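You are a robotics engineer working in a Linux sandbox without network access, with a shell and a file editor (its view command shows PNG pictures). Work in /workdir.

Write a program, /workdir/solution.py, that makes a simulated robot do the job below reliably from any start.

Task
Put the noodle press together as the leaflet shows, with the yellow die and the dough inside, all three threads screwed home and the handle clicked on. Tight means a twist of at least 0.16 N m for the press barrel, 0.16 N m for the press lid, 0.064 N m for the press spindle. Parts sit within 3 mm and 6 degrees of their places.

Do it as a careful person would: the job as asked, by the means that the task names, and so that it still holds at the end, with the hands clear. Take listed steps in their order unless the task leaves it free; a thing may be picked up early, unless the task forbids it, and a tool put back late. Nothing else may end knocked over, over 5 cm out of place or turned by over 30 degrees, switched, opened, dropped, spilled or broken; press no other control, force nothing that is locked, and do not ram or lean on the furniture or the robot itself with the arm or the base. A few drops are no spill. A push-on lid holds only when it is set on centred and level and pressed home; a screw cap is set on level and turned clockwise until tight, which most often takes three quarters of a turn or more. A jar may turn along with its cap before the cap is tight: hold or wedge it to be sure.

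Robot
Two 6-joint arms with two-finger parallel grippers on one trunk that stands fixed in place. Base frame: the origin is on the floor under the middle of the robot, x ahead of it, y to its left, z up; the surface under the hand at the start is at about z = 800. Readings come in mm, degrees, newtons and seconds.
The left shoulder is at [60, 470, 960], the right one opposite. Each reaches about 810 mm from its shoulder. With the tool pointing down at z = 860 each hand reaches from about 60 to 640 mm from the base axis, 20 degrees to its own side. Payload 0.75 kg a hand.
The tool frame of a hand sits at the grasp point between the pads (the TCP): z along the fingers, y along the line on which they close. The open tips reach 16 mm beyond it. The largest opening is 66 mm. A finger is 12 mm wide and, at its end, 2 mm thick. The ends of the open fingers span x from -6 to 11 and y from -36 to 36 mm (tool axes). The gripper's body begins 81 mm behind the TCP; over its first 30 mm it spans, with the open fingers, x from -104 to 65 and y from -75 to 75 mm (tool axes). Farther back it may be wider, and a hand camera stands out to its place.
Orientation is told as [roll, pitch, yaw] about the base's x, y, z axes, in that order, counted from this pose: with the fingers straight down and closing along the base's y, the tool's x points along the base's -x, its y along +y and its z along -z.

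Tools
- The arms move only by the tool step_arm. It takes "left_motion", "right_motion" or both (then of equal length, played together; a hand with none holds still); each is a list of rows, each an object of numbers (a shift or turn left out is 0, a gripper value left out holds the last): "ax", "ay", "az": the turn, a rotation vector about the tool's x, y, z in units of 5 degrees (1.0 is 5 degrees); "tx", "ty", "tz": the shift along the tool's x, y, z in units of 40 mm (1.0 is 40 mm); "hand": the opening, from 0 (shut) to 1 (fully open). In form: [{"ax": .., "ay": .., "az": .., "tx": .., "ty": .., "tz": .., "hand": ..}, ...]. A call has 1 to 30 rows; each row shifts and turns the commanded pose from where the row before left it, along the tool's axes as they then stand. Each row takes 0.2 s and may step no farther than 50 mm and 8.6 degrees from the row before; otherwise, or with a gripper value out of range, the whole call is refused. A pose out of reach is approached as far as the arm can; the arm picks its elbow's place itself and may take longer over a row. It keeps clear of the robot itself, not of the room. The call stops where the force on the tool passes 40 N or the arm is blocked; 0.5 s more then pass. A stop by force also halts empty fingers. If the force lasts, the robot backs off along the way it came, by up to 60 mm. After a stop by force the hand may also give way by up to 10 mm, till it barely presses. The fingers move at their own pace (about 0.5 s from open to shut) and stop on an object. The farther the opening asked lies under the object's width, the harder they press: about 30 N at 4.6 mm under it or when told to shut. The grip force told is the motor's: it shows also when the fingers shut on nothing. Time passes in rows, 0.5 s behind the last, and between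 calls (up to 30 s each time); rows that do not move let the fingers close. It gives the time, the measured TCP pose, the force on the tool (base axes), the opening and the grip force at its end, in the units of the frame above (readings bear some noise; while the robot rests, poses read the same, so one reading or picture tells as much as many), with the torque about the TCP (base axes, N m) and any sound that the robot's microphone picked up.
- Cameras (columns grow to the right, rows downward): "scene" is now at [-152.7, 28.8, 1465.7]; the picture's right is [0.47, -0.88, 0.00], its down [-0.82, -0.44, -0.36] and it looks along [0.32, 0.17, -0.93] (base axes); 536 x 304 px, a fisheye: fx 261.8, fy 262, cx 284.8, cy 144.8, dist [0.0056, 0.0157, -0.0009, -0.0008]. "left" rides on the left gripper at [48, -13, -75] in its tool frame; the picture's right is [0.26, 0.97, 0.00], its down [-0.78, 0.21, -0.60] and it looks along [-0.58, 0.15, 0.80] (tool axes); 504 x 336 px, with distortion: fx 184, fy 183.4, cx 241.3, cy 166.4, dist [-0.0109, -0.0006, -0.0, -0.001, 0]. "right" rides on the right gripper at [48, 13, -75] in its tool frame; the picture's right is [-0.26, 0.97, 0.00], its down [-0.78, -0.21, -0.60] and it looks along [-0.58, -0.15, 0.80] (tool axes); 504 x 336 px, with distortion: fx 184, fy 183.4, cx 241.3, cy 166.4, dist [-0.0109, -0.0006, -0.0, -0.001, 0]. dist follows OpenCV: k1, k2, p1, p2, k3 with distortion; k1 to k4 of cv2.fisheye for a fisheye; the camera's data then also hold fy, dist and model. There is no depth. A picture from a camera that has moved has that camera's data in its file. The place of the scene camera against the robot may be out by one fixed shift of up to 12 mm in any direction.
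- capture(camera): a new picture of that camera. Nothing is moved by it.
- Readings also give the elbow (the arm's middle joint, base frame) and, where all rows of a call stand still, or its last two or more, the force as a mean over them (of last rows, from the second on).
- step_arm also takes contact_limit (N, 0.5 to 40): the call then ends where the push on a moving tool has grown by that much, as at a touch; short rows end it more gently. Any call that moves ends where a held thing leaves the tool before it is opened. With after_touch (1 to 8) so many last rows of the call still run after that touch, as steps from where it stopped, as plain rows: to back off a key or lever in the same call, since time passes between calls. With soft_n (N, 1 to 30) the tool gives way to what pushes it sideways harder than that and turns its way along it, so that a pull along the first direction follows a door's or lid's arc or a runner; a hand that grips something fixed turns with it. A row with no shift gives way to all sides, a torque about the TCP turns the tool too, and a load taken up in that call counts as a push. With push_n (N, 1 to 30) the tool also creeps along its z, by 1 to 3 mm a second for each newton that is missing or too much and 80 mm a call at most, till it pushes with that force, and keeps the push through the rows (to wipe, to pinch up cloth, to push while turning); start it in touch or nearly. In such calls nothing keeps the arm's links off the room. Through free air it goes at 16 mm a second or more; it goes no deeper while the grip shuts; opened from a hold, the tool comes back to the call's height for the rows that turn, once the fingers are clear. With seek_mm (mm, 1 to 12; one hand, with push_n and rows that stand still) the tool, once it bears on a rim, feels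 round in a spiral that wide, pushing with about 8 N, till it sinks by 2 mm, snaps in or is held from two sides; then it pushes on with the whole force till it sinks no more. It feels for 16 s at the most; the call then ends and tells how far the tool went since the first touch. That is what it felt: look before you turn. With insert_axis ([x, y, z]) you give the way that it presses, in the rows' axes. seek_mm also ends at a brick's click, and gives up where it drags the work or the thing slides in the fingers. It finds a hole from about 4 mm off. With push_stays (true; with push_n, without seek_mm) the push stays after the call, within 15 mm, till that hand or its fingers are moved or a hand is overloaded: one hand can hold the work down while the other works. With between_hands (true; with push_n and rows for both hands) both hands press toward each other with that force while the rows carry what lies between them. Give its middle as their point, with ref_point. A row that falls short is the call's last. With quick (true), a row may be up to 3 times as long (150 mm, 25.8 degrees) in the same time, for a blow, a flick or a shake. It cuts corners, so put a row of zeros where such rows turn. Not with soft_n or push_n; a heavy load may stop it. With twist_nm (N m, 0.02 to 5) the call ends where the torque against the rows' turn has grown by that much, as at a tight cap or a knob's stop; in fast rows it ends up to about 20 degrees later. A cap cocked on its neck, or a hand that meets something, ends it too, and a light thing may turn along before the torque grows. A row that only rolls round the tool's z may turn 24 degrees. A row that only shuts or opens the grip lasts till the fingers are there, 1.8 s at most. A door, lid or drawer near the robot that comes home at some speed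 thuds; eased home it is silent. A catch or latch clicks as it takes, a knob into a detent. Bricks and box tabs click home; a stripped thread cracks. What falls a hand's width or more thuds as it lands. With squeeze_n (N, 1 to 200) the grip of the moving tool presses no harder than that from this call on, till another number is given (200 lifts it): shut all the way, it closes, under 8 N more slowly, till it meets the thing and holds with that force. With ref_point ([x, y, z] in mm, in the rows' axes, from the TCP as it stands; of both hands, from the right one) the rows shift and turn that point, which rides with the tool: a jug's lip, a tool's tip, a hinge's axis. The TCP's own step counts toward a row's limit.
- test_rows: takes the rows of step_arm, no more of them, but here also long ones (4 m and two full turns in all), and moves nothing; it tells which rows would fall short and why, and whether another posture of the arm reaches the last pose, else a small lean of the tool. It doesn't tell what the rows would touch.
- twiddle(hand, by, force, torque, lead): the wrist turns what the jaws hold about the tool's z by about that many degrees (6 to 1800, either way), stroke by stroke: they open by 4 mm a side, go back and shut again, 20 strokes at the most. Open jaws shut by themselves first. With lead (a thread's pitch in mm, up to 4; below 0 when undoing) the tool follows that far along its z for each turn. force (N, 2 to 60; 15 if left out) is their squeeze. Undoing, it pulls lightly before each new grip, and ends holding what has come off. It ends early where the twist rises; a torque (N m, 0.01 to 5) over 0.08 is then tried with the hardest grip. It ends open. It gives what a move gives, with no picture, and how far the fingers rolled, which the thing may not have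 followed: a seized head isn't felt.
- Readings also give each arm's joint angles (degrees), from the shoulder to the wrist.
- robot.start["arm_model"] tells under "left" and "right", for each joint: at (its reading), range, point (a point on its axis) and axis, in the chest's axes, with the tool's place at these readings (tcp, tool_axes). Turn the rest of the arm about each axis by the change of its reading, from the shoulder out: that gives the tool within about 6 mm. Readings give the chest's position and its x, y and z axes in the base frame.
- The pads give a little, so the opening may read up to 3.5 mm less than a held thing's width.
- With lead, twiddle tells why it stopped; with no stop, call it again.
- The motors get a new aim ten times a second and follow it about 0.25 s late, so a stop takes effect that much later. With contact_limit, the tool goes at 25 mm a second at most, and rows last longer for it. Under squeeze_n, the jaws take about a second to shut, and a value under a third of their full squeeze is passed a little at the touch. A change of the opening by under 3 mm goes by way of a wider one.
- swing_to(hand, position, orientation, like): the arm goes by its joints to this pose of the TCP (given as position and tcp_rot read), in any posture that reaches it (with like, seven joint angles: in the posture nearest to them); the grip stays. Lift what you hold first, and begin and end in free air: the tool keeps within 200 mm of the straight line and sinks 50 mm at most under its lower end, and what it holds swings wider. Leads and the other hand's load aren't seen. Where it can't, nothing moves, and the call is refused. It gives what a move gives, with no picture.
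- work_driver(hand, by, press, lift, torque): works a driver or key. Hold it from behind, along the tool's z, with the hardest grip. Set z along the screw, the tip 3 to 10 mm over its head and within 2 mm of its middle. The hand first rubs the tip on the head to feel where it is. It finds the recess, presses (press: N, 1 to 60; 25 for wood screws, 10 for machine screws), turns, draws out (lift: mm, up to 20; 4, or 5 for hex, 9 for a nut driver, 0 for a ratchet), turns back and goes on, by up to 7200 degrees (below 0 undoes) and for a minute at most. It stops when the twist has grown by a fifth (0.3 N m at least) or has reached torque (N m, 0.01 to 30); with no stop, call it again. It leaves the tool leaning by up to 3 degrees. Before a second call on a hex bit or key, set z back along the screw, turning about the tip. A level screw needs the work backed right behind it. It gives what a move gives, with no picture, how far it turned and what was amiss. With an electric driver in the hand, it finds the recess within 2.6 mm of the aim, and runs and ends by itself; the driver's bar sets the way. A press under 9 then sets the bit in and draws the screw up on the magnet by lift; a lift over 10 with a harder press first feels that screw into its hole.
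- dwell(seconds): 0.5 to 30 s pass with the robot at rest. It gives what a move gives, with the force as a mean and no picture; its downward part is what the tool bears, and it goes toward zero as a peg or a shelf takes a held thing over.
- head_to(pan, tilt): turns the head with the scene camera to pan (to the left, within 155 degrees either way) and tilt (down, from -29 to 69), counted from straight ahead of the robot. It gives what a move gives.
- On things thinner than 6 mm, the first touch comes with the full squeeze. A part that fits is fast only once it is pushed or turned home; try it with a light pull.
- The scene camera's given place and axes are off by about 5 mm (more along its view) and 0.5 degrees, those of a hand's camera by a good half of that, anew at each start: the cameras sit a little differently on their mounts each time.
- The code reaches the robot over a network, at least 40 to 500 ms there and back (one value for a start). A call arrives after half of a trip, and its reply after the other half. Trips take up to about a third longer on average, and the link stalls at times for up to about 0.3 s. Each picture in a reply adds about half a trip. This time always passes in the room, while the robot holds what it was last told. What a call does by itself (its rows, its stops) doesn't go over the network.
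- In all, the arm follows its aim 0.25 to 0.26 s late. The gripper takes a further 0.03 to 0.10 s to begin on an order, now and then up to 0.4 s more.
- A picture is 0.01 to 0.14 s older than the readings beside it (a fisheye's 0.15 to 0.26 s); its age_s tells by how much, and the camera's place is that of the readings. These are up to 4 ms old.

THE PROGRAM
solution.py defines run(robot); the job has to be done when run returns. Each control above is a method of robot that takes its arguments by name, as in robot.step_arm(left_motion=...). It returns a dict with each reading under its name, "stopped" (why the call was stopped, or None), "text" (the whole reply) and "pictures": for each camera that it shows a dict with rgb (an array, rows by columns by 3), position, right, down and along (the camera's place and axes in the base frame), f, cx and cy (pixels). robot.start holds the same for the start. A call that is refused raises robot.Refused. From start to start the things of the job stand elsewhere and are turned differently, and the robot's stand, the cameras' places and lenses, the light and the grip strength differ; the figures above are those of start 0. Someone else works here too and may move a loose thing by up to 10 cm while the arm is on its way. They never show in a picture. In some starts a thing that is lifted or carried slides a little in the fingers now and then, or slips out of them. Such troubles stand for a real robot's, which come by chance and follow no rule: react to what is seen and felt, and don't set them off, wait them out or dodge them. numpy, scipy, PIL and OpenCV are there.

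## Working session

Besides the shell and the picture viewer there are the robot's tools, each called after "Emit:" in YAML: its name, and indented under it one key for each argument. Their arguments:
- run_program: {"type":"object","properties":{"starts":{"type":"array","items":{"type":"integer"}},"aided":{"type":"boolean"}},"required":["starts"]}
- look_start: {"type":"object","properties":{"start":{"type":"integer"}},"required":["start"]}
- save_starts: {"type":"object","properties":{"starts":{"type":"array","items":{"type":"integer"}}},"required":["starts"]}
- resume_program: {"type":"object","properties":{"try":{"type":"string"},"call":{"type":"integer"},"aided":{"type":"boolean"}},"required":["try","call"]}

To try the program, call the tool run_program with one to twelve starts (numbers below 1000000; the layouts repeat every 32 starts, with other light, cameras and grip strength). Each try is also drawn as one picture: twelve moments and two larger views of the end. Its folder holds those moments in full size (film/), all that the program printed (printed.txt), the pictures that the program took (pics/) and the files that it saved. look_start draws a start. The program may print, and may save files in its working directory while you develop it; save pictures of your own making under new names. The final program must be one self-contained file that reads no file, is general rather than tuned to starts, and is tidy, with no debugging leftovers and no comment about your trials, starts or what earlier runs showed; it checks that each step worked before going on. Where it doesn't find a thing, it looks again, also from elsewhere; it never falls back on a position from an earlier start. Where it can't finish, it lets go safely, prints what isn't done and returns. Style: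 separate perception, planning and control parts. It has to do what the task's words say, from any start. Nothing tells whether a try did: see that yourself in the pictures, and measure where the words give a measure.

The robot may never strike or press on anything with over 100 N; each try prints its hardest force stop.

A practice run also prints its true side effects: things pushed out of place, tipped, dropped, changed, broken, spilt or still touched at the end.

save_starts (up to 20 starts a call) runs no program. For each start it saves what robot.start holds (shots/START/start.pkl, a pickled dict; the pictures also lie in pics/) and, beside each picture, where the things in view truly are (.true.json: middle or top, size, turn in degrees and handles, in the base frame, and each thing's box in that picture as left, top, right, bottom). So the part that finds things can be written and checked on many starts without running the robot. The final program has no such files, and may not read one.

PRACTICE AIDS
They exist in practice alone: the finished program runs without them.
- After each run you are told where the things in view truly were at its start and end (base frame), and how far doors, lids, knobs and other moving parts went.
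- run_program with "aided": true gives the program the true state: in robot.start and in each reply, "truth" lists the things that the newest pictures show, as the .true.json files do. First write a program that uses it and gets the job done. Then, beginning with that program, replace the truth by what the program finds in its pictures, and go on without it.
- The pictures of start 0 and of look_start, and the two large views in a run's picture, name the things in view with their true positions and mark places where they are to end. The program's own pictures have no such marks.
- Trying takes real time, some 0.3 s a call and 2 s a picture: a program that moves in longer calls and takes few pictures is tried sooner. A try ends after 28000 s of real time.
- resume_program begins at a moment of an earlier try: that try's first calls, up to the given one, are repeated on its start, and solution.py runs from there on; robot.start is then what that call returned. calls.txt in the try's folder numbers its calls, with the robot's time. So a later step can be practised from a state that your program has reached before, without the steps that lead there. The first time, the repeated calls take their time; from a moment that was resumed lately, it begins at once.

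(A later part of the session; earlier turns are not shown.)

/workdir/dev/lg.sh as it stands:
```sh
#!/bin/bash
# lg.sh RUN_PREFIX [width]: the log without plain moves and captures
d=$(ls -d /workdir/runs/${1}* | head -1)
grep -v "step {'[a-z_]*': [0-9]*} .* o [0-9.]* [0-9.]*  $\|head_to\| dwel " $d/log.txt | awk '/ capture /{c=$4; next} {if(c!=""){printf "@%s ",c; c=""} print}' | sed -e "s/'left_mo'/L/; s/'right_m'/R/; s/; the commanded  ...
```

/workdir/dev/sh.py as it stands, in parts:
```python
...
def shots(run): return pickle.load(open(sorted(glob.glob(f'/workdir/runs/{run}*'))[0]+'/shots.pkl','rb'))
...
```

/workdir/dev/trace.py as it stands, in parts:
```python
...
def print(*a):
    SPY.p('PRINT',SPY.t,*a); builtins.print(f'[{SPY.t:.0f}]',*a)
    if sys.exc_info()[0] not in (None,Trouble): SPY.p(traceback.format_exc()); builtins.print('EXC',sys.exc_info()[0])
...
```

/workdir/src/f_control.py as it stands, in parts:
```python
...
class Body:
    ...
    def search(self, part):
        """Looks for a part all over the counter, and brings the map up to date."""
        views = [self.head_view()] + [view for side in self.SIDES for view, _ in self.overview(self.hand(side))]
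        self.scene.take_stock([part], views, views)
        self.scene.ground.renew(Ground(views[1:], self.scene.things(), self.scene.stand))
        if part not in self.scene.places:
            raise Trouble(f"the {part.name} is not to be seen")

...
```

Emit:
run_program:
  starts: [0,14,4,22]
  aided: true

```text
start 0: the program ran to its end; ended at 1123 s after 539 calls; force stops 0; side effects: none; picture: runs/027_start0/film.png
truly, at the start (base frame, mm): noodle press stand middle [346.0, 167.0, 841.0], turned -85.0 degrees; yellow noodle die middle [230.0, 424.0, 818.0], turned -53.0 degrees; dough log middle [345.0, 279.0, 821.0], turned 4.0 degrees; press piston middle [508.0, 213.0, 812.0], turned 88.0 degrees; press barrel middle [520.0, -5.0, 826.0], turned 91.0 degrees; press lid middle [230.0, 20.0, 824.0], turned -58.0 degrees; press spindle middle [232.0, 177.0, 846.0], turned -171.0 degrees; press handle middle [256.0, -151.0, 826.0], turned 32.0 degrees; noodle press leaflet middle [533.0, 526.0, 933.0], turned -92.0 degrees; blue noodle die middle [269.0, 348.0, 818.0], turned -88.0 degrees; white draining board middle [311.0, 424.0, 805.0], turned -88.0 degrees; green noodle die middle [263.0, 497.0, 818.0], turned -88.0 degrees; carton flap middle [702.0, -490.0, 824.0], turned to 0.0 degrees (shut 0.0, open 170.0); full tissue pack middle [661.0, -296.0, 836.0]; kettle lid middle [751.0, 385.0, 1015.0], turned to -0.0 degrees (shut 0.0, open 82.0); kettle switch middle [653.0, 333.0, 838.0], turned to 0.0 degrees (shut 0.0, open 14.0)
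truly, at the end (base frame, mm): noodle press stand middle [346.0, 167.0, 841.0], turned -88.0 degrees; press barrel middle [346.0, 167.0, 920.0], turned -62.0 degrees; press lid middle [346.0, 167.0, 974.0], turned 70.0 degrees; press spindle middle [346.0, 167.0, 1013.0], turned -34.0 degrees; press handle middle [346.0, 167.0, 1061.0], turned -88.0 degrees; green noodle die middle [263.0, 497.0, 818.0], turned -88.0 degrees; white draining board middle [311.0, 424.0, 805.0], turned -88.0 degrees; blue noodle die middle [268.0, 347.0, 818.0], turned -88.0 degrees; noodle press leaflet middle [533.0, 526.0, 933.0], turned -92.0 degrees
truly, parts that move: carton flap turns from 0 (shut) to 170 (open) degrees: 0 at the start, 0 to 0 on the way, 0 at the end; kettle lid turns from 0 (shut) to 82 (open) degrees: -0 at the start, -0 to -0 on the way, -0 at the end; kettle switch turns from 0 (shut) to 14 (open) degrees: 0 at the start, 0 to 0 on the way, 0 at the end; kitchen scale tare button slides from 0 (shut) to 2 (open) mm: -0 at the start, -0 to -0 on the way, -0 at the end
[1123] The press is put together.

start 14: the program ran to its end; ended at 2907 s after 1424 calls; force stops 0; side effects: none; picture: runs/027_start14/film.png
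truly, at the start (base frame, mm): noodle press stand middle [486.0, 59.0, 841.0], turned -96.0 degrees; yellow noodle die middle [364.0, 283.0, 810.0], turned 178.0 degrees; dough log middle [518.0, 487.0, 825.0], turned -19.0 degrees; press piston middle [624.0, 157.0, 812.0], turned -129.0 degrees; press barrel middle [515.0, -351.0, 850.0], turned 129.0 degrees; press lid middle [396.0, -133.0, 824.0], turned 111.0 degrees; press spindle middle [496.0, -129.0, 856.0], turned 47.0 degrees; press handle middle [389.0, -336.0, 816.0], turned 71.0 degrees; blue noodle die middle [430.0, 240.0, 818.0], turned -90.0 degrees; white draining board middle [497.0, -170.0, 820.0], turned -91.0 degrees; white draining board middle [475.0, 315.0, 805.0], turned -90.0 degrees; green noodle die middle [430.0, 390.0, 818.0], turned -90.0 degrees
truly, at the end (base frame, mm): noodle press stand middle [410.0, 107.0, 841.0], turned -104.0 degrees; press barrel middle [410.0, 107.0, 920.0], turned 108.0 degrees; press lid middle [410.0, 107.0, 974.0], turned 41.0 degrees; press spindle middle [410.0, 107.0, 1013.0], turned 108.0 degrees; press handle middle [382.0, -32.0, 816.0], turned 132.0 degrees; green noodle die middle [430.0, 390.0, 818.0], turned -90.0 degrees; white draining board middle [475.0, 315.0, 805.0], turned -90.0 degrees; blue noodle die middle [430.0, 240.0, 818.0], turned -90.0 degrees; dish cloth middle [249.0, 775.0, 811.0], its own corners [[196.0, 809.0, 801.0], [181.0, 741.0, 803.0], [276.0, 664.0, 803.0], [355.0, 872.0, 801.0]], 51% lying open
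truly, parts that move: kettle switch turns from 0 (shut) to 14 (open) degrees: 0 at the start, 0 to 0 on the way, 0 at the end; kettle lid turns from 0 (shut) to 82 (open) degrees: -0 at the start, -0 to -0 on the way, -0 at the end; kitchen scale tare button slides from 0 (shut) to 2 (open) mm: -0 at the start, -0 to -0 on the way, -0 at the end; left wide cupboard door turns from 0 (shut) to 108 (open) degrees: 0 at the start, 0 to 0 on the way, 0 at the end; top drawer slides from 0 (shut) to 595 (open) mm: 0 at the start, 0 to 0 on the way, 0 at the end; carton flap turns from 0 (shut) to 170 (open) degrees: 0 at the start, 0 to 0 on the way, 0 at the end; second drawer slides from 0 (shut) to 595 (open) mm: 0 at the start, 0 to 0 on the way, 0 at the end; right wide cupboard door turns from 0 (shut) to 108 (open) degrees: 0 at the start, 0 to 0 on the way, 0 at the end
[151] die: the press is not where it was
[1250] handle: it does not get into the hand as it should
[1592] handle: it does not get into the hand as it should
[1946] handle: it does not get into the hand as it should
[2269] handle: it does not get into the hand as it should
[2582] handle: it does not get into the hand as it should
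[2897] handle: it does not get into the hand as it should
[2907] Not done: handle

start 4: the program ran to its end; ended at 1163 s after 604 calls; force stops 0; side effects: none; picture: runs/027_start4/film.png
truly, at the start (base frame, mm): noodle press stand middle [435.0, 70.0, 841.0], turned -90.0 degrees; yellow noodle die middle [470.0, 435.0, 818.0], turned -12.0 degrees; dough log middle [421.0, 329.0, 835.0], turned 97.0 degrees; press piston middle [595.0, 97.0, 812.0], turned -45.0 degrees; press barrel middle [435.0, -44.0, 858.0], turned 0.0 degrees; press lid middle [444.0, -151.0, 825.0], turned 107.0 degrees; press spindle middle [326.0, 24.0, 846.0], turned -40.0 degrees; press handle middle [565.0, -329.0, 816.0], turned 88.0 degrees; white draining board middle [425.0, -175.0, 820.0], turned -90.0 degrees; blue noodle die middle [362.0, 266.0, 818.0], turned -97.0 degrees; white draining board middle [417.0, 334.0, 805.0], turned -97.0 degrees; green noodle die middle [382.0, 415.0, 818.0], turned -97.0 degrees; large folded baking paper sheet middle [632.0, 25.0, 800.0], its own corners [[553.0, -155.0, 800.0], [553.0, -155.0, 800.0], [552.0, 205.0, 800.0], [552.0, 205.0, 800.0]], 52% lying open; noodle press leaflet middle [640.0, 435.0, 933.0], turned -90.0 degrees
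truly, at the end (base frame, mm): noodle press stand middle [386.0, 125.0, 841.0], turned -91.0 degrees; press barrel middle [386.0, 125.0, 920.0], turned 37.0 degrees; press lid middle [386.0, 125.0, 974.0], turned 32.0 degrees; press spindle middle [386.0, 125.0, 1013.0], turned 133.0 degrees; press handle middle [386.0, 125.0, 1061.0], turned 89.0 degrees; green noodle die middle [382.0, 415.0, 818.0], turned -97.0 degrees; white draining board middle [417.0, 334.0, 805.0], turned -97.0 degrees; blue noodle die middle [362.0, 266.0, 818.0], turned -97.0 degrees; noodle press leaflet middle [640.0, 435.0, 933.0], turned -90.0 degrees; dish cloth middle [199.0, 775.0, 811.0], its own corners [[146.0, 809.0, 801.0], [131.0, 741.0, 803.0], [226.0, 664.0, 803.0], [305.0, 872.0, 801.0]], 51% lying open
truly, parts that move: kettle switch turns from 0 (shut) to 14 (open) degrees: 0 at the start, 0 to 0 on the way, 0 at the end; kettle lid turns from 0 (shut) to 82 (open) degrees: -0 at the start, -0 to -0 on the way, -0 at the end; left wide cupboard door turns from 0 (shut) to 108 (open) degrees: 0 at the start, 0 to 0 on the way, 0 at the end; kitchen scale tare button slides from 0 (shut) to 2 (open) mm: -0 at the start, -0 to -0 on the way, -0 at the end; top drawer slides from 0 (shut) to 595 (open) mm: 0 at the start, 0 to 0 on the way, 0 at the end; carton flap turns from 0 (shut) to 170 (open) degrees: 0 at the start, 0 to 0 on the way, 0 at the end; second drawer slides from 0 (shut) to 595 (open) mm: 0 at the start, 0 to 0 on the way, 0 at the end; right wide cupboard door turns from 0 (shut) to 108 (open) degrees: 0 at the start, 0 to 0 on the way, 0 at the end
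[400] dough: the arm was stopped on its way
[612] lid: the arm was stopped on its way
[1130] handle: it does not go on
[1162] The press is put together.

start 22: the program ran to its end; ended at 1502 s after 569 calls; force stops 0; side effects: none; picture: runs/027_start22/film.png
truly, at the start (base frame, mm): noodle press stand middle [340.0, 56.0, 841.0], turned -91.0 degrees; yellow noodle die middle [395.0, 197.0, 813.0], turned 10.0 degrees; dough log middle [391.0, 291.0, 835.0], turned -174.0 degrees; press piston middle [503.0, 59.0, 812.0], turned 137.0 degrees; press barrel middle [374.0, -114.0, 860.0], turned -156.0 degrees; press lid middle [389.0, -209.0, 825.0], turned 53.0 degrees; press spindle middle [539.0, 19.0, 811.0], turned 163.0 degrees; press handle middle [276.0, -261.0, 826.0], turned 51.0 degrees; white draining board middle [363.0, -190.0, 820.0], turned -89.0 degrees; blue noodle die middle [331.0, 249.0, 818.0], turned -90.0 degrees; white draining board middle [376.0, 324.0, 805.0], turned -90.0 degrees; green noodle die middle [331.0, 399.0, 818.0], turned -90.0 degrees; large folded baking paper sheet middle [583.0, 26.0, 800.0], its own corners [[505.0, -155.0, 800.0], [505.0, -155.0, 800.0], [500.0, 205.0, 800.0], [500.0, 205.0, 800.0]], 52% lying open; noodle press leaflet middle [590.0, 435.0, 933.0], turned -90.0 degrees
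truly, at the end (base frame, mm): noodle press stand middle [336.0, 58.0, 841.0], turned -93.0 degrees; press barrel middle [336.0, 58.0, 920.0], turned 118.0 degrees; press lid middle [336.0, 58.0, 974.0], turned -112.0 degrees; press spindle middle [361.0, -101.0, 821.0], turned 87.0 degrees; press handle middle [276.0, -262.0, 826.0], turned 51.0 degrees; white draining board middle [363.0, -190.0, 820.0], turned -89.0 degrees; large folded baking paper sheet middle [584.0, 22.0, 800.0], its own corners [[513.0, -161.0, 800.0], [513.0, -161.0, 800.0], [495.0, 198.0, 800.0], [495.0, 198.0, 800.0]], 52% lying open; kitchen scale tare button middle [727.0, -110.0, 819.0], slid to -0.0 (shut 0.0, open 2.0); unwrapped baking paper roll middle [715.0, -215.0, 825.0], turned 0.0 degrees; green noodle die middle [331.0, 399.0, 818.0], turned -90.0 degrees; blue noodle die middle [331.0, 249.0, 818.0], turned -90.0 degrees; white draining board middle [376.0, 324.0, 805.0], turned -90.0 degrees; top drawer middle [562.0, -405.0, 675.0], slid to 0.0 (shut 0.0, open 595.0); kitchen scale middle [810.0, -50.0, 809.0], turned -87.0 degrees; noodle press leaflet middle [590.0, 435.0, 933.0], turned -90.0 degrees; full tissue pack middle [711.0, -396.0, 836.0]
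truly, parts that move: kettle switch turns from 0 (shut) to 14 (open) degrees: 0 at the start, 0 to 0 on the way, 0 at the end; kitchen scale tare button slides from 0 (shut) to 2 (open) mm: -0 at the start, -0 to -0 on the way, -0 at the end; kettle lid turns from 0 (shut) to 82 (open) degrees: -0 at the start, -0 to -0 on the way, -0 at the end; top drawer slides from 0 (shut) to 595 (open) mm: 0 at the start, 0 to 0 on the way, 0 at the end; second drawer slides from 0 (shut) to 595 (open) mm: 0 at the start, 0 to 0 on the way, 0 at the end
[279] barrel: the fingers did not close on it as they should
[1062] spindle: the fingers met something on the way to it
[1178] spindle: the fingers met something on the way to it
[1340] spindle: the press is not where it was
[1383] spindle: the press is not where it was
[1421] spindle: the press is not where it was
[1462] spindle: the press is not where it was
[1502] Not done: spindle, handle
```

```bash
cd /workdir; dev/l 027_start14 170 | sed -n '/carry_out handle/,$p' | grep -v '^ *#\|^refit\|^bears' | head -60
```

```text
> carry_out handle t=912.2 cpu=133
@108 examine handle r60 s0.57 [395.1 -334.9 814.5] t0 T[389 -336 816] t0 y71 z0 cpu1.3
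direct 10.69 right w24 lean50 tool-tilt50 hd72 cpu0.6
relay inf none cpu3.1
@117 find handle s0.57 [392.2 -336.5 818.2] t2 T[389 -336 816] t0 y71 z0 cpu2.9
__init__ edge 336 
@119 examine handle r60 s0.62 [395 -334.6 814.2] t0 T[389 -336 816] t0 y71 z0 cpu1.5
direct 10.69 right w24 lean50 tool-tilt50 hd72 cpu0.6
relay 6.85 right w24 lean15 tool-tilt15 hd72 cpu7.2
@120 refine pick n1 s0.75 sh1.00 d[-0.2 0.4 2.6 -0.2 1.4 -0] 
refine pick n3 s0.71 sh1.00 d[0.6 -0.1 -0.5 -0.1 -0.8 0] 
approach True [0.5 1.4 0.2 -0.3 -0.1 -0.3] 
@121 refit_held handle s0.68 sh0.87 d[1.3 0.1 1 0.3 0.4 -0] [394.7 -332.6 870.7] t0 T[390 -334 871] t0 y71 z54 
> put_down 
resting_place [384 -28 815.8] t0 cpu4.4
@122 refit_held handle s0.62 sh0.88 d[-0.2 0.1 0.7 0.3 0.5 -0] [385.8 -31 839.5] t1 T[385 -33 840] t0 y134 z23 
lower 0.3 (to -18) rel[1.3 -0.4 0.3] 
> release 
@124 examine handle r60 s0.65 [382.4 -29.1 815.3] t1 T[381 -32 816] t0 y134 z0 cpu1.2
direct 12.02 right w16 lean45 tool-tilt45 hd1 cpu0.8
relay 6.90 right w24 lean15 tool-tilt15 hd136 cpu5.9
@125 refine pick n1 s0.74 sh1.00 d[-0.3 0.7 0.7 -0.6 1.2 -0.6] 
refine pick n3 s0.73 sh1.00 d[0.4 -0.2 -0.5 -0.3 -0.6 0] 
approach True [-0.2 -0.5 0.6 0.2 0.1 0] 
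@126 refit_held handle s0.63 sh0.88 d[0.5 0.2 0.8 0.4 1 -0.1] [380.2 -30.3 866.8] t1 T[380 -32 867] t0 y134 z51 
> put_down 
resting_place [384 -28 815.8] t0 cpu3.6
@127 refit_held handle s0.61 sh0.88 d[0.1 0.1 0 0.3 0 -0] [384.6 -28.4 845.3] t0 T[384 -31 846] t1 y135 z29 
lower 0 (to -18) rel[1.9 -0.7 -0] 
> release 
@129 examine handle r60 s0.60 [384.8 -26.4 815.6] t1 T[383 -29 816] t0 y134 z0 cpu1.3
direct 12.56 right w16 lean45 tool-tilt45 hd0 cpu0.8
relay 7.00 right w24 lean15 tool-tilt15 hd135 cpu6.5
@130 refine pick n1 s0.71 sh1.00 d[-0.3 1 -0.5 -0.1 1.3 -0.5] 
refine pick n3 s0.70 sh1.00 d[0.6 -0.2 -0.5 -0.4 -0.9 -0] 
approach True [-1.2 -0.6 -1.7 0.3 0.1 -0.3] 
@131 refit_held handle s0.65 sh0.85 d[0.8 0.2 1.6 0.5 0.9 -0.3] [383.5 -26.2 862.3] t1 T[383 -28 862] t0 y134 z46 
> put_down 
resting_place [384 -28 815.8] t0 cpu3.9
@132 refit_held handle s0.64 sh0.86 d[0.1 0.1 -0.1 0.3 -0.1 -0] [382.8 -29 842.9] t1 T[382 -31 843] t1 y134 z26 
lower 0.4 (to -18) rel[-0.2 -0.6 0.4] 
> release 
@134 examine handle r60 s0.64 [384.4 -29.3 815.2] t1 T[383 -32 816] t0 y133 z0 cpu1.3
direct 12.26 right w16 lean45 tool-tilt45 hd-1 cpu0.8
relay 6.89 right w24 lean15 tool-tilt15 hd134 cpu6.8
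@135 refine pick n1 s0.72 sh1.00 d[-0.2 0.7 0.4 -1.1 1.4 -0.6] 
refine pick n3 s0.71 sh1.00 d[0.4 -0.2 -0.4 -0.3 -0.6 -0] 
approach True [0.2 0 0.8 -0.1 0 0.1] 
@136 refit_held handle s0.64 sh0.88 d[0.5 0.2 0.9 0.5 0.8 -0.1] [382.3 -30.4 863.8] t1 T[382 -32 864] t0 y133 z48 
> put_down 
resting_place [384 -28 815.8] t0 cpu4.3
@137 refit_held handle s0.62 sh0.88 d[-0.1 0 0.1 0.2 0.1 0] [385.6 -27.7 845.8] t0 T[385 -30 846] t1 y134 z29 
lower 0.1 (to -18) rel[0.5 1.9 0.1] 
> release 
@139 examine handle r60 s0.63 [383.2 -29.6 815.1] t1 T[381 -33 816] t0 y134 z0 cpu1.2
direct 11.81 left w24 lean15 tool-tilt15 hd-45 cpu0.8
relay 6.89 right w24 lean15 tool-tilt15 hd135 cpu5.6
@140 refine pick n1 s0.70 sh1.00 d[-0.3 1.2 0.3 -0.4 1 -0.2] 
refine pick n3 s0.71 sh1.00 d[0.4 -0.4 -0.3 -0.8 -0.5 0] 
approach True [0 -0.3 0.1 -0.2 -0.2 0] 
```

```bash
cd /workdir; dev/l 027_start22 170 | sed -n '/carry_out spindle/,$p' | grep -v '^ *#\|^bears' | head -120
```

```text
> carry_out spindle t=949.5 cpu=175
@99 examine spindle r60 s0.54 [548.9 15.8 809.1] t82 T[540 20 811] t84 y165 z-13 cpu1.1
direct 18.72 right w26 lean125 tool-tilt43 hd69 
relay 21.16 right w26 lean125 tool-tilt43 hd69 cpu5
@108 find spindle s0.42 [552.8 14.1 806.1] t83 T[540 20 811] t84 y165 z-13 cpu6.8
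__init__ edge 192 
@110 examine spindle r60 s0.49 [549.1 15.5 808.5] t82 T[540 20 811] t84 y165 z-13 cpu1
direct 17.77 left w26 lean50 tool-tilt34 hd-93 cpu0.8
relay 19.03 left w26 lean60 tool-tilt25 hd-84 cpu7.4
@111 refine pick n1 s0.65 sh1.00 d[0.7 0.8 0.1 0.2 0.9 0] 
refine pick n3 s0.67 sh1.00 d[-0.1 -0.1 0.1 -0.1 -0.1 0] 
approach False [0.4 -2.4 -5 0.7 0.5 -0.6] 
PRINT 1062.3 spindle: the fingers met something on the way to it
> recover 
> carry_out spindle t=1067.9 cpu=202
@113 examine spindle r60 s0.56 [550.2 11.6 808.6] t82 T[541 16 811] t84 y167 z-13 cpu1
direct 20.93 left w26 lean50 tool-tilt34 hd-91 cpu0.6
relay 22.31 left w26 lean50 tool-tilt34 hd-91 cpu6.1
@122 find spindle s0.38 [553.3 10.4 808.4] t82 T[541 16 811] t84 y167 z-13 cpu6.8
__init__ edge 192 
@124 examine spindle r60 s0.48 [550 12.5 809.2] t82 T[541 16 811] t84 y167 z-13 cpu1
direct 16.94 left w26 lean50 tool-tilt33 hd-92 cpu0.6
relay 18.32 left w26 lean50 tool-tilt33 hd-92 cpu6.1
@125 refine pick n1 s0.64 sh1.00 d[0.6 1 -0.6 0.6 1.1 0] 
refine pick n3 s0.67 sh1.00 d[0.2 0 0 0 0 -0] 
approach False [0.8 -1.8 -4.6 0.7 0.3 -0.2] 
PRINT 1177.5 spindle: the fingers met something on the way to it
> recover 
> carry_out spindle t=1183 cpu=229
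@127 examine spindle r60 s0.42 [550.2 9.4 807] t83 T[542 14 811] t84 y167 z-13 cpu1.5
direct 32.17 right w26 lean125 tool-tilt42 hd72 cpu0.6
relay 34.61 right w26 lean125 tool-tilt42 hd72 cpu6.2
@136 find spindle s0.40 [553.8 8.7 808.2] t82 T[542 14 811] t84 y167 z-13 cpu8.4
__init__ edge 192 
@138 examine spindle r60 s0.49 [551 9.7 808.9] t82 T[542 14 811] t84 y167 z-13 cpu1.1
direct 28.26 right w26 lean125 tool-tilt43 hd70 
relay 30.70 right w26 lean125 tool-tilt43 hd70 cpu5.4
@139 refine pick n1 s0.70 sh1.00 d[-1.8 0.8 0.2 0.5 2 -0] 
refine pick n3 s0.68 sh1.00 d[1 -0.2 0.5 -0.1 -0.7 0] 
approach True [0 1.5 -0.1 -0.3 -0.1 0.2] 
@140 refit_held spindle s0.65 sh0.87 d[-1.2 -0.7 -1.1 -0.3 -0.2 0.1] [546.1 6.8 848.4] t84 T[537 12 850] t84 y167 z27 
> set_on spindle t=1307.5 cpu=259
@141 refit_held spindle s0.66 sh0.87 d[-0.3 0.1 -0.3 0.1 0.4 -0] [345.7 57.4 1061] t1 T[335 61 1060] t1 y131 z214 
find_large stand s0.00 [0 0 0] y0 
find_press s0.00 sh0.00 d[0 0 0 0 0 0]
sight UNSEEN rel[-2.3 0.8 215] t0.7 
@142 refit_held spindle s0.63 sh0.87 d[0.1 0 0 0 0 0] [285.2 89.2 1067.9] t1 T[274 93 1067] t1 y132 z221 
find_large stand s0.00 [0 0 0] y0 
find_press s0.00 sh0.00 d[0 0 0 0 0 0]
sight UNSEEN rel[-30.1 -61.9 221.9] t0.6 
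@143 refit_held spindle s0.63 sh0.87 d[-0.1 0.1 -0.1 0.1 0.1 0] [277.4 57.2 1072.7] t1 T[267 61 1072] t1 y132 z225 
find_large stand s0.00 [0 0 0] y0 
find_press s0.00 sh0.00 d[0 0 0 0 0 0]
sight UNSEEN rel[2.2 -68.2 226.7] t0.5 
@144 find_large stand s0.72 [343.8 55.3 807.7] y87 cpu4.1
PRINT 1340.4 spindle: the press is not where it was
> recover 
> carry_out spindle t=1346.7 cpu=266
> set_on spindle t=1346.7 cpu=266
@145 refit_held spindle s0.65 sh0.87 d[0.1 0.2 -0.1 0.1 0 -0] [348.1 58.6 1048] t1 T[338 63 1047] t1 y132 z201 
find_large stand s0.00 [0 0 0] y0 
find_press s0.00 sh0.00 d[0 0 0 0 0 0]
sight UNSEEN rel[3 -3.6 202] t1 
@146 refit_held spindle s0.63 sh0.87 d[0.1 0 0.1 0 -0.1 -0] [285.2 88.3 1071.9] t0 T[274 92 1071] t1 y132 z225 
find_large stand s0.00 [0 0 0] y0 
find_press s0.00 sh0.00 d[0 0 0 0 0 0]
sight UNSEEN rel[29.4 60.4 225.9] t0.3 
@147 refit_held spindle s0.64 sh0.87 d[-0.1 0 -0.1 0 0 -0] [271.4 56.2 1073.7] t0 T[261 60 1072] t1 y132 z226 
find_large stand s0.00 [0 0 0] y0 
find_press s0.00 sh0.00 d[0 0 0 0 0 0]
sight UNSEEN rel[-3.4 72.4 227.7] t0.2 
@148 find_large stand s0.29 [344.5 54.9 807.6] y86 cpu3
@149 find_large stand s0.38 [350.2 54.6 799.7] y-94 cpu3.5
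@150 find_large stand s0.48 [345.6 53.8 806] y87 cpu4.9
PRINT 1382.6 spindle: the press is not where it was
> recover 
> carry_out spindle t=1389.8 cpu=279
> set_on spindle t=1389.8 cpu=279
@151 refit_held spindle s0.66 sh0.87 d[0.2 0.1 0.1 0.1 -0.1 0] [347.1 52.1 1055.2] t0 T[337 56 1055] t0 y132 z208 
find_large stand s0.00 [0 0 0] y0 
find_press s0.00 sh0.00 d[0 0 0 0 0 0]
sight UNSEEN rel[-1.4 -1.4 209.2] t0.5 
@152 refit_held spindle s0.63 sh0.87 d[0 0.1 0 0.1 0 0] [283.9 88.4 1073.2] t1 T[273 92 1072] t1 y132 z226 
find_large stand s0.00 [0 0 0] y0 
find_press s0.00 sh0.00 d[0 0 0 0 0 0]
sight UNSEEN rel[31.4 63.3 227.2] t0.6 
@153 refit_held spindle s0.63 sh0.87 d[-0.1 0 -0.1 0 0.1 -0] [276.7 53 1074.7] t0 T[266 56 1074] t1 y132 z227 
find_large stand s0.00 [0 0 0] y0 
find_press s0.00 sh0.00 d[0 0 0 0 0 0]
sight UNSEEN rel[-4.8 68.7 228.7] t0.1 
@154 find_large stand s0.37 [346 55.5 806.1] y87 cpu4.2
@155 find_large stand s0.39 [347.8 54.7 804.1] y-94 cpu4.8
@156 find_large stand s0.53 [347.8 52.8 806.2] y-94 cpu5
PRINT 1421.4 spindle: the press is not where it was
> recover 
> carry_out spindle t=1428.8 cpu=295
> set_on spindle t=1428.8 cpu=295
@157 refit_held spindle s0.67 sh0.87 d[-0.1 0.2 0 0.2 0 0] [346.5 52.5 1057.3] t0 T[336 56 1057] t0 y131 z210 
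find_large stand s0.00 [0 0 0] y0 
find_press s0.00 sh0.00 d[0 0 0 0 0 0]
sight UNSEEN rel[0.3 -1.5 211.3] t0.3 
@158 refit_held spindle s0.64 sh0.87 d[0.1 -0.1 0.1 -0.1 0 -0] [284.4 89.9 1075.2] t0 T[274 94 1074] t1 y131 z228 
find_large stand s0.00 [0 0 0] y0 
find_press s0.00 sh0.00 d[0 0 0 0 0 0]
sight UNSEEN rel[-32.1 -66 229.2] t0.1 
@159 refit_held spindle s0.64 sh0.87 d[0 0 0 0 -0.1 -0] [281.3 51.2 1074.3] t0 T[271 55 1073] t1 y131 z227 
find_large stand s0.00 [0 0 0] y0 
find_press s0.00 sh0.00 d[0 0 0 0 0 0]
sight UNSEEN rel[6.6 -66.2 228.3] t0.1 
@160 find_large stand s0.37 [345.1 53.1 807.8] y85 cpu4.1
@161 find_large stand s0.42 [349.3 54.8 801.4] y-94 cpu6.3
@162 find_large stand s0.51 [349.4 52.4 806.7] y85 cpu4.7
PRINT 1461.9 spindle: the press is not where it was
> recover 
> put_down 
resting_place [408 -112 846] t135 cpu7.7
@163 refit_held spindle s0.66 sh0.87 d[0.1 0.1 0 0.1 0 -0] [408 -107.5 873.8] t135 T[400 -104 873] t135 y57 z28 
lower 11.6 (to -18) rel[1.8 -0.8 -18.3] 
> release 
PRINT 1501.5 Not done: spindle handle
```

```bash
cd /workdir/runs; for d in 027_*; do echo $d $(stat -c %y $d/solution.py | cut -c12-19) $(stat -c %y $d/log.txt | cut -c12-19) $(stat -c %y $d/film.png | cut -c12-19) $(tail -1 $d/log.txt) $(grep -c capture $d/log.txt) $(wc -l < $d/calls.txt); done; nproc; cd ../dev; OMP_NUM_THREADS=1 python3 sh.py 027_start22 111 141 142 143
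```

```text
027_start0 12:19:49 12:44:01 00:00:00 END t 1123.1 cpu 227.59896476 142 539
027_start14 12:19:49 13:18:51 00:00:00 END t 2907.1 cpu 827.90894776 323 1424
027_start22 12:19:49 12:50:26 00:00:00 END t 1501.5 cpu 321.157421013 164 569
027_start4 12:19:49 12:45:11 00:00:00 END t 1162.5 cpu 226.607862386 148 604
2
```

View /workdir/dev/m.png

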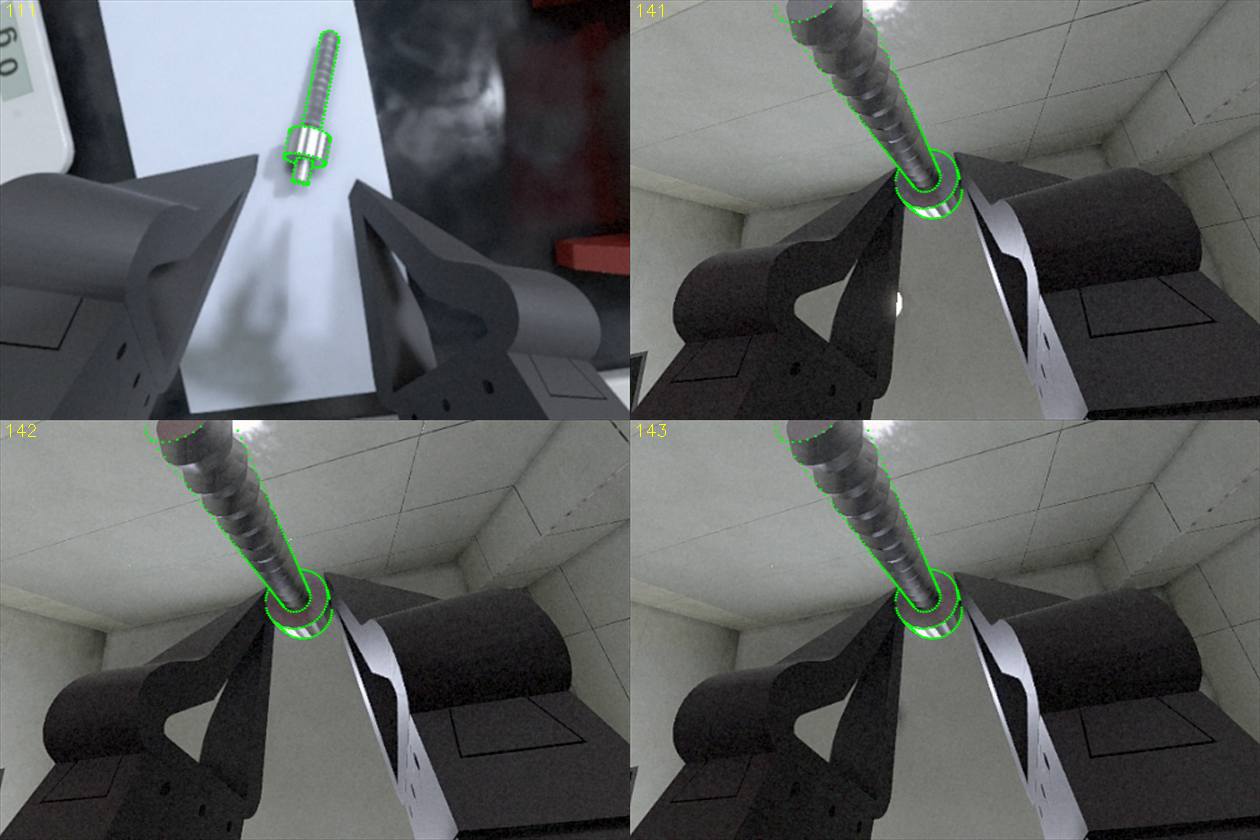

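```bash
cd /workdir/runs; for d in 021_*; do echo -n "$(stat -c %y $d/solution.py | cut -c12-19)-$(stat -c %y $d/log.txt | cut -c12-19) "; done; echo; cd ..; dev/l 027_start4 230 | grep -B4 -A1 'PRINT.*stopped'; dev/l 027_start4 200 | sed -n '/set_on handle/,$p' | grep -v '^ *#' | head -40
```

```text
06:18:51-06:24:11 06:19:47-06:25:43 06:18:46-06:24:36 06:19:12-06:24:29 06:19:48-06:24:59 06:18:46-06:24:12 06:19:13-06:24:46 06:19:21-06:24:52 06:19:45-06:25:44 06:18:45-06:24:10 06:19:52-06:25:13 06:19:15-06:24:39 
approach True [0.1 0.8 0.6 0 0.1 0.1] 
@53 refit_held dough s0.73 sh0.88 d[1.2 0.4 0.4 0.2 -0.7 0] [419.7 327.6 884.9] t1 T[421 331 886] t0 y97 z61 
> set_on dough t=396.7 cpu=108
 #195 400.2 step {L: 15} [430 275.6 1056] [2.4 1.6 -33.1] F [4.7 -0.7 1.5] T [-0.11 0.09 0.04] o 0 25.8 STOP11: the held thing left the tool{heard: thud}
PRINT 400.2 dough: the arm was stopped on its way
> recover 
--
@80 refit_held lid s0.69 sh0.91 d[-0.1 0.1 0.2 0 0.8 -0] [438.9 -152 867.2] t1 T[442 -151 867] t0 y107 z51 
> put_down 
resting_place [420 524 815.8] t0 cpu2.6
 #295 612 step {L: 6} [433.7 487.4 947.4] [-7.4 -49.2 12.1] F [-0.9 0.2 0.2] T [-0.04 0.1 -0.01] o 24.4 33.2 {left hand out of reach approached as far as the arm can: "row 1 (row 1: the arm cant take that pose from this posture; s
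PRINT 612 lid: the arm was stopped on its way
> recover 
> set_on handle t=1072.6 cpu=219
@135 refit_held handle s0.77 sh0.86 d[-0.3 0 0.3 0.3 0 -0.1] [323.4 160.4 1119] t1 T[324 164 1119] t1 y-91 z302 
find_press s0.81 sh0.61 d[0 -0.4 1.3 0.1 -0.1 0.3]
sight rel[-36.7 -61.9 302.6] t0.9 
@136 refit_held handle s0.75 sh0.87 d[-0.1 0 0.1 -0.4 0.2 0.1] [387.4 121.5 1092.1] t0 T[388 125 1092] t1 y-90 z275 
find_press s0.78 sh0.35 d[-3.2 0.9 -7.2 0 0.1 -0.3]
sight rel[3.2 1.3 277.3] t0.4 
@137 refit_held handle s0.74 sh0.87 d[0 0 -0.1 0 0 -0] [386.6 125.3 1084.5] t0 T[387 129 1084] t1 y-91 z268 
find_press s0.79 sh0.33 d[-2.6 1 -8.3 0 0.2 -0.1]
sight rel[-0.5 0.2 270] t0.2 
lowest_level 248 
bears True z1086.2 
lower 260.2 (to 242) rel[1.2 1.4 260.2] 
@138 refit_held handle s0.73 sh0.87 d[-0.1 0 0.1 0 0.1 -0] [385.1 126.7 1075.1] t1 T[386 130 1075] t1 y-91 z258 
find_press s0.81 sh0.32 d[-1.7 0.5 -6.1 0 0.2 -0.1]
sight rel[-1.9 -0.6 260.4] t1.3 
bears True z1088.6 
lower 262.4 (to 242) rel[1.7 2.3 262.4] 
@139 refit_held handle s0.75 sh0.86 d[-0.1 -0.1 0.1 -0.1 0.1 -0] [384.2 126.9 1078.5] t1 T[385 131 1078] t1 y-91 z261 
find_press s0.81 sh0.33 d[-1.3 1.4 -5.3 0.1 0.1 -0.1]
sight rel[-2.2 -1.9 263.7] t1 
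bears False z1086.3 
bears True z1090.9 
lower 264.8 (to 242) rel[1.7 2.5 264.8] 
@140 refit_held handle s0.75 sh0.87 d[0.1 0 -0.1 0 0 0] [384.5 127.2 1080.2] t1 T[385 131 1080] t1 y-91 z263 
find_press s0.82 sh0.33 d[-1.3 0.7 -6.4 0.1 0.1 0]
sight rel[-2.5 -1.4 265.7] t1.1 
@141 refit_held handle s0.73 sh0.86 d[-0.8 -0.1 0.5 -0.2 2.8 -0.1] [384.3 122 1074.1] t4 T[385 126 1073] t3 y-89 z254 
find_press s0.77 sh0.33 d[-1.7 0.7 -6.5 0 0.1 0]
sight rel[3.6 -1.6 259.8] t3.9 
bears True z1086.2 
lower 260.7 (to 242) rel[1.9 1.4 260.7] 
@142 refit_held handle s0.74 sh0.87 d[0 0.1 0 0.1 0.1 -0] [385.4 127.6 1075.2] t1 T[386 131 1075] t1 y-91 z258 
find_press s0.81 sh0.34 d[-2.4 0.6 -9.2 0.1 0.3 -0.1]
sight rel[-2.8 -0.3 261.2] t1.1 
PRINT 1130.3 handle: it does not go on
> recover 
> carry_out handle t=1133.2 cpu=223
> set_on handle t=1133.2 cpu=223
@143 refit_held handle s0.68 sh0.87 d[1.4 0.1 -0.3 0.2 1 0.1] [383.8 195 1165.1] t1 T[385 198 1165] t1 y89 z348 
```

```bash
cd /workdir; dev/l 027_start14 200 | grep -B22 'PRINT.*die' | grep -v '^ *#'; dev/l 027_start22 200 | grep -B12 -A12 'PRINT.*barrel' ; cd dev;  OMP_NUM_THREADS=1 python3 why.py 027_start22 110 spindle | sed "s/'//g; s/[{}:]//g"
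```

```text
@20 find_press s0.82 sh0.73 d[-0.1 0.2 -0.5 -0.1 0.4 -0.4]
__init__ edge 340 cpu1.8
find die s0.93 [360.4 284.8 807.1] t8 T[364 283 810] t8 y178 z-1 cpu1.7
find lid s0.88 [395.6 -131.4 825.9] t19 T[396 -133 824] t19 y111 z-3 cpu3.4
find handle s0.69 [392 -334.8 815.5] t2 T[389 -336 816] t0 y71 z0 cpu4.9
find barrel s0.69 [516.3 -349.8 852.3] t0 T[515 -351 850] t0 y129 z0 cpu5.9
find dough s0.91 [513 489.9 823.9] t2 T[518 487 825] t0 y-19 z0 cpu4.6
find piston s0.75 [623.9 160.1 810.8] t1 T[624 157 812] t0 y-129 z0 cpu6.7
find spindle s0.70 [495.8 -127.7 854.5] t0 T[496 -129 856] t0 y47 z10 cpu5.1
find holder s0.77 [442.7 -94.5 831.9] t1 cpu0.6
> carry_out die t=99.2 cpu=54
dragging now 9.22 by [-77.5 47.5 0] 1.70 left w43.4 lean15 tool-tilt15 hd-36 
@21 find_large stand s0.23 [492.4 29.2 803.4] y-95 cpu1.5
find_press s0.26 sh0.85 d[-23.6 -12.5 -2.6 -4.5 11.6 -5.2]
sight UNSEEN cpu2.3
@22 find_large stand s0.03 [561.4 181.4 800.4] y-40 cpu0.9
find_press s0.08 sh0.46 d[13 3.6 -12.7 2.4 -1.5 4.4]
sight UNSEEN cpu1.4
@23 find_large stand s0.23 [492.9 47.3 810.3] y82 cpu1
find_press s0.25 sh0.68 d[-7.5 -7 11.5 -6.9 3.1 -2.2]
sight UNSEEN cpu1.6
@24 find_large stand s0.83 [411.7 60 811.5] y82 cpu3.2
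PRINT 150.8 die: the press is not where it was
@27 refit_held die s0.83 sh0.80 d[0.2 -0.1 0 0.1 -1.2 0] [349 53.9 885] t1 T[340 57 885] t0 y65 z77 
find_press s0.84 sh0.48 d[0.5 -0.2 0.7 0 0 0.3]
sight rel[-0.7 0 76.6] t0.8 cpu0.6
> release 
@28 find_press s0.85 sh0.54 d[-0.4 0 0.5 0 0.1 0.1]
find_on_press die s0.97 sh0.70 [-0.3 0.3 75.3] t1.5 T[340 57 884] t0 y64 z76 
> carry_out barrel t=212.9 cpu=88
@30 examine barrel r60 s0.65 [382 -116.3 859.9] t0 T[374 -114 860] t0 y-156 z10 cpu2.3
direct 1.85 left w51.2 lean30 tool-tilt30 hd-53 cpu7
@31 refine pick n1 s0.40 sh1.00 d[-5.4 -0.4 -1.8 -2.1 2 0] 
refine pick n3 s0.65 sh1.00 d[0.9 5.8 -0.9 2.4 -2.2 -0] 
approach True [3.4 1.5 -0.9 -0.2 0.6 -0] 
PRINT 278.6 barrel: the fingers did not close on it as they should
> recover 
> carry_out barrel t=283 cpu=101
@33 examine barrel r60 s0.19 [412 -126.3 834.6] t89 T[515 -47 826] t90 y-144 z-7 cpu2
@42 find barrel s0.56 [522.9 -51.5 823.9] t89 T[515 -47 826] t90 y-144 z-7 cpu22.7
__init__ edge 192 
@44 examine barrel r60 s0.62 [522.7 -50.3 821.4] t89 T[515 -47 826] t90 y-144 z-7 cpu1.5
direct 8.13 left w51.2 lean60 tool-tilt30 hd-44 cpu1.2
relay 9.11 left w51.2 lean60 tool-tilt30 hd-44 cpu7.7
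@45 refine pick n1 s0.79 sh1.00 d[6.9 1 -1.7 -0.3 -1.6 0] 
refine pick n3 s0.76 sh1.00 d[-0.1 -0.1 0.1 -0.1 0.1 0.2] 
 #135 429 step {L: 3 contact: 6} [507.3 -24 826] [6 -27.6 -56.1] F [2 -1.9 -1] T [0.01 0 -0.03] o 66 0 STOP3: touch
bears False z835.2 
42 rests
l w26 30 floor 2, e 4 | l w26 40 floor 2, e 4 | l w26 50 floor 3, e 3 | l w26 60 floor 3, e 3 | l w26 -30 floor 2, e 4 | l w26 -45 floor 3, e 3 | l w26 75 floor 2, e 4 | l w26 90 floor 2, e 4 | l w26 -60 floor 3, e 3 | l w26 -90 floor 2, e 4 | l w26 110 floor 1, e 5 | r w26 110 floor 2, e 4 | r w26 125 e 3, floor 3 | r w26 140 floor 4, e 2 | r w26 -115 floor 2, e 4 | r w26 -135 floor 3, e 3 | 
```

```bash
cd /workdir; dev/lg.sh 027_start4 260 | sed -n '/^@137 /,/^@140 /p' | cut -c1-200 | grep -v '^find_press'; cd dev; OMP_NUM_THREADS=1 python3 - <<'E'
from sh import *
S=shots('027_start22')
for i in (29,30,31,32): print(i,S[i]['n'],[(t['centre'],t['tilt']) for t in S[i]['truth'] if 'barrel' in t['name']])
E
OMP_NUM_THREADS=1 python3 sh.py 027_start22 30 31; ./lg.sh 027_start22 200 | sed -n '/^@31 /,/PRINT/p'
```

```text
@137 refit_held handle s0.74 sh0.87 d[0 0 -0.1 0 0 -0] [386.6 125.3 1084.5] t0 T[387 129 1084] t1 y-91 z268 
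sight rel[-0.5 0.2 270] t0.2 
lowest_level 248 
 #557 1090.4 step {L: 7 contact: 4} [386.9 132.7 1086.5] [-2.5 -1.4 88.8] F [-1.4 1.2 -2] T [-0.06 -0.03 -0.01] o 22.9 32.9 STOP5: touch
bears True z1086.2 
lower 260.2 (to 242) rel[1.2 1.4 260.2] 
@138 refit_held handle s0.73 sh0.87 d[-0.1 0 0.1 0 0.1 -0] [385.1 126.7 1075.1] t1 T[386 130 1075] t1 y-91 z258 
sight rel[-1.9 -0.6 260.4] t1.3 
 #562 1094.8 step {L: 7 contact: 4} [388 130.2 1086.5] [-2 -2.6 89.2] F [2.9 -4.1 7.3] T [0.04 0.15 -0.04] o 22.9 33.1 STOP2: touch
bears True z1088.6 
lower 262.4 (to 242) rel[1.7 2.3 262.4] 
@139 refit_held handle s0.75 sh0.86 d[-0.1 -0.1 0.1 -0.1 0.1 -0] [384.2 126.9 1078.5] t1 T[385 131 1078] t1 y-91 z261 
sight rel[-2.2 -1.9 263.7] t1 
 #569 1100.7 step {L: 7 contact: 4} [387 131.7 1088.4] [-2.1 -1.9 88.9] F [-3.8 4 -2.9] T [-0.07 -0.12 -0.02] o 22.9 32.3 STOP3: touch
bears False z1086.3 
 #571 1103.1 step {L: 7 contact: 4} [386.5 133 1087.9] [-2.6 -1.6 88.9] F [-3.3 4.3 -2.8] T [-0.09 -0.09 -0.01] o 22.9 32.8 STOP4: touch
bears True z1090.9 
lower 264.8 (to 242) rel[1.7 2.5 264.8] 
@140 refit_held handle s0.75 sh0.87 d[0.1 0 -0.1 0 0 0] [384.5 127.2 1080.2] t1 T[385 131 1080] t1 y-91 z263 
29 78 [([374.0, -114.0, 860.0], 0)]
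30 80 [([374.0, -114.0, 860.0], 0)]
31 86 [([364.0, -128.0, 865.0], 13)]
32 99 [([515.0, -47.0, 826.0], 90)]
@31 refine pick n1 s0.40 sh1.00 d[-5.4 -0.4 -1.8 -2.1 2 0] 
refine pick n3 s0.65 sh1.00 d[0.9 5.8 -0.9 2.4 -2.2 -0] 
 #88 271.8 step {L: 5 contact: 6} [376.6 -106 887.4] [-1 27.2 128.1] F [-3.3 6.5 0.4] T [-0.1 -0.01 0] o 65.6 0 
 #89 273.4 step {L: 3 contact: 6} [377 -109.5 880.9] [-0.6 27 128.4] F [-3.5 6.4 -0.6] T [0.06 0.01 0.01] o 65.6 0 
 #90 274.9 step {L: 2 contact: 6} [378.8 -114.3 881.1] [-0.3 27.8 128.5] F [-4.8 6.9 0.5] T [-0.03 -0.01 -0.03] o 65.6 0 
approach True [3.4 1.5 -0.9 -0.2 0.6 -0] 
PRINT 278.6 barrel: the fingers did not close on it as they should
```

View /workdir/dev/m.png

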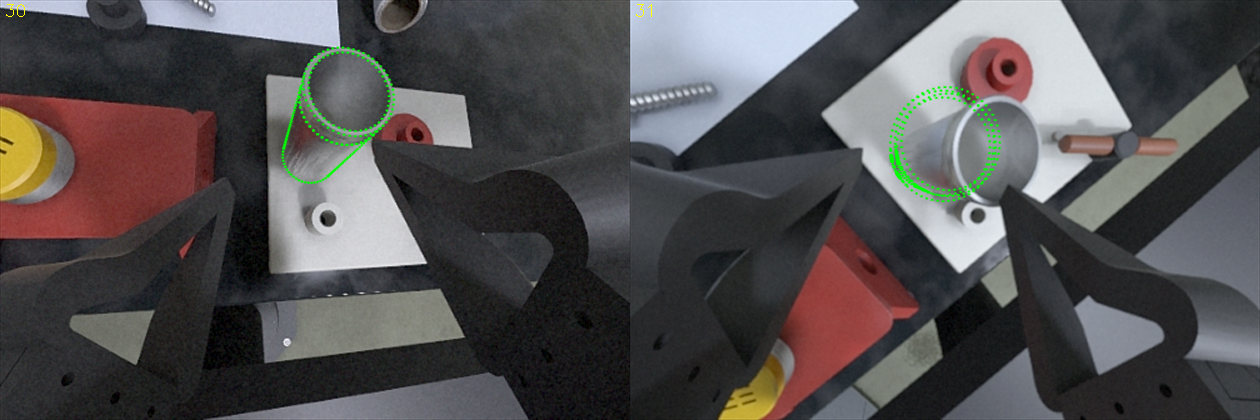

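```bash
cd /workdir; python3 - <<'E'
import re,glob,collections
D=collections.defaultdict(list)
for f in glob.glob('runs/02[4-7]*/log.txt'):
    part=None
    for l in open(f):
        m=re.match(r'> carry_out (\w+)',l)
        if m: part=m[1]
        m=re.search(r'refine pick n1 s([\d.]+)',l)
        if m: D[part].append(float(m[1]))
for k,v in D.items(): print(k,len(v),sorted(v)[:12])
E
grep -h "approach False" runs/02[4-7]*/log.txt; grep -h -B3 "not close" runs/02[4-7]*/log.txt | cut -c1-150 | head -20
```

```text
die 19 [0.0, 0.96, 0.97, 0.97, 0.97, 0.97, 0.98, 0.98, 0.98, 0.98, 0.98, 0.98]
barrel 23 [0.4, 0.58, 0.64, 0.65, 0.65, 0.69, 0.7, 0.71, 0.71, 0.73, 0.74, 0.75]
dough 20 [0.46, 0.75, 0.76, 0.76, 0.77, 0.78, 0.78, 0.78, 0.79, 0.82, 0.82, 0.83]
piston 17 [0.66, 0.66, 0.69, 0.7, 0.7, 0.72, 0.75, 0.76, 0.77, 0.78, 0.81, 0.82]
lid 17 [0.77, 0.8, 0.8, 0.8, 0.81, 0.84, 0.85, 0.86, 0.86, 0.86, 0.86, 0.86]
spindle 17 [0.53, 0.55, 0.59, 0.62, 0.63, 0.63, 0.64, 0.64, 0.65, 0.65, 0.7, 0.74]
handle 56 [0.62, 0.64, 0.66, 0.68, 0.68, 0.68, 0.69, 0.69, 0.69, 0.69, 0.7, 0.7]
approach False [-3.4  1.2 -2.1 -0.  -0.4 -0. ] 
approach False [ 1.  -0.6 -7.4  0.2  0.5  0. ] 
approach False [ 1.8 -0.2 -7.2 -0.   0.7  0. ] 
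approach False [ 2.2 -1.9 -7.3  0.3  0.7  0.1] 
approach False [ 1.3 -1.  -7.5  0.1  0.5  0.3] 
approach False [ -3.3   1.2 -17.4  -0.1  -0.1   0.4] 
approach False [ 0.5  1.6 -4.3  0.  -0.  -0.1] 
approach False [ 2.6 -0.5 -5.9  0.1  0.7  0.1] 
approach False [ 0.4 -2.4 -5.   0.7  0.5 -0.6] 
approach False [ 0.8 -1.8 -4.6  0.7  0.3 -0.2] 
approach True [ 0.6 -0.4 -0.1  0.  -0.2 -0.3] 
  #200 364.9 step {'left_mo': 1} [373.1, 437.5, 839.8] [-2.8, 2.7, -110.6] F [-1.1, -0.1, 1.4] T [-0.06, -0.07, 0.01] o 0.0 23.2  
  #201 365.8 step {'left_mo': 1} [373.0, 437.7, 839.7] [-2.8, 2.7, -110.7] F [0.1, -0.2, 0.8] T [-0.03, 0.06, 0.04] o 40.0 0.1  
PRINT 365.8 piston: the fingers did not close on it as they should
--
approach True [ 3.4  1.5 -0.9 -0.2  0.6 -0. ] 
  #91 276.6 step {'left_mo': 1} [379.5, -114.5, 880.0] [-0.3, 28.0, 128.5] F [-1.6, 2.6, -0.1] T [-0.02, 0.02, -0.02] o 3.2 21.2  
  #92 278.6 step {'left_mo': 1} [379.5, -114.5, 880.0] [-0.3, 28.0, 128.5] F [-2.4, 4.1, -0.7] T [-0.11, -0.08, -0.02] o 66.0 0.0  
PRINT 278.6 barrel: the fingers did not close on it as they should
```

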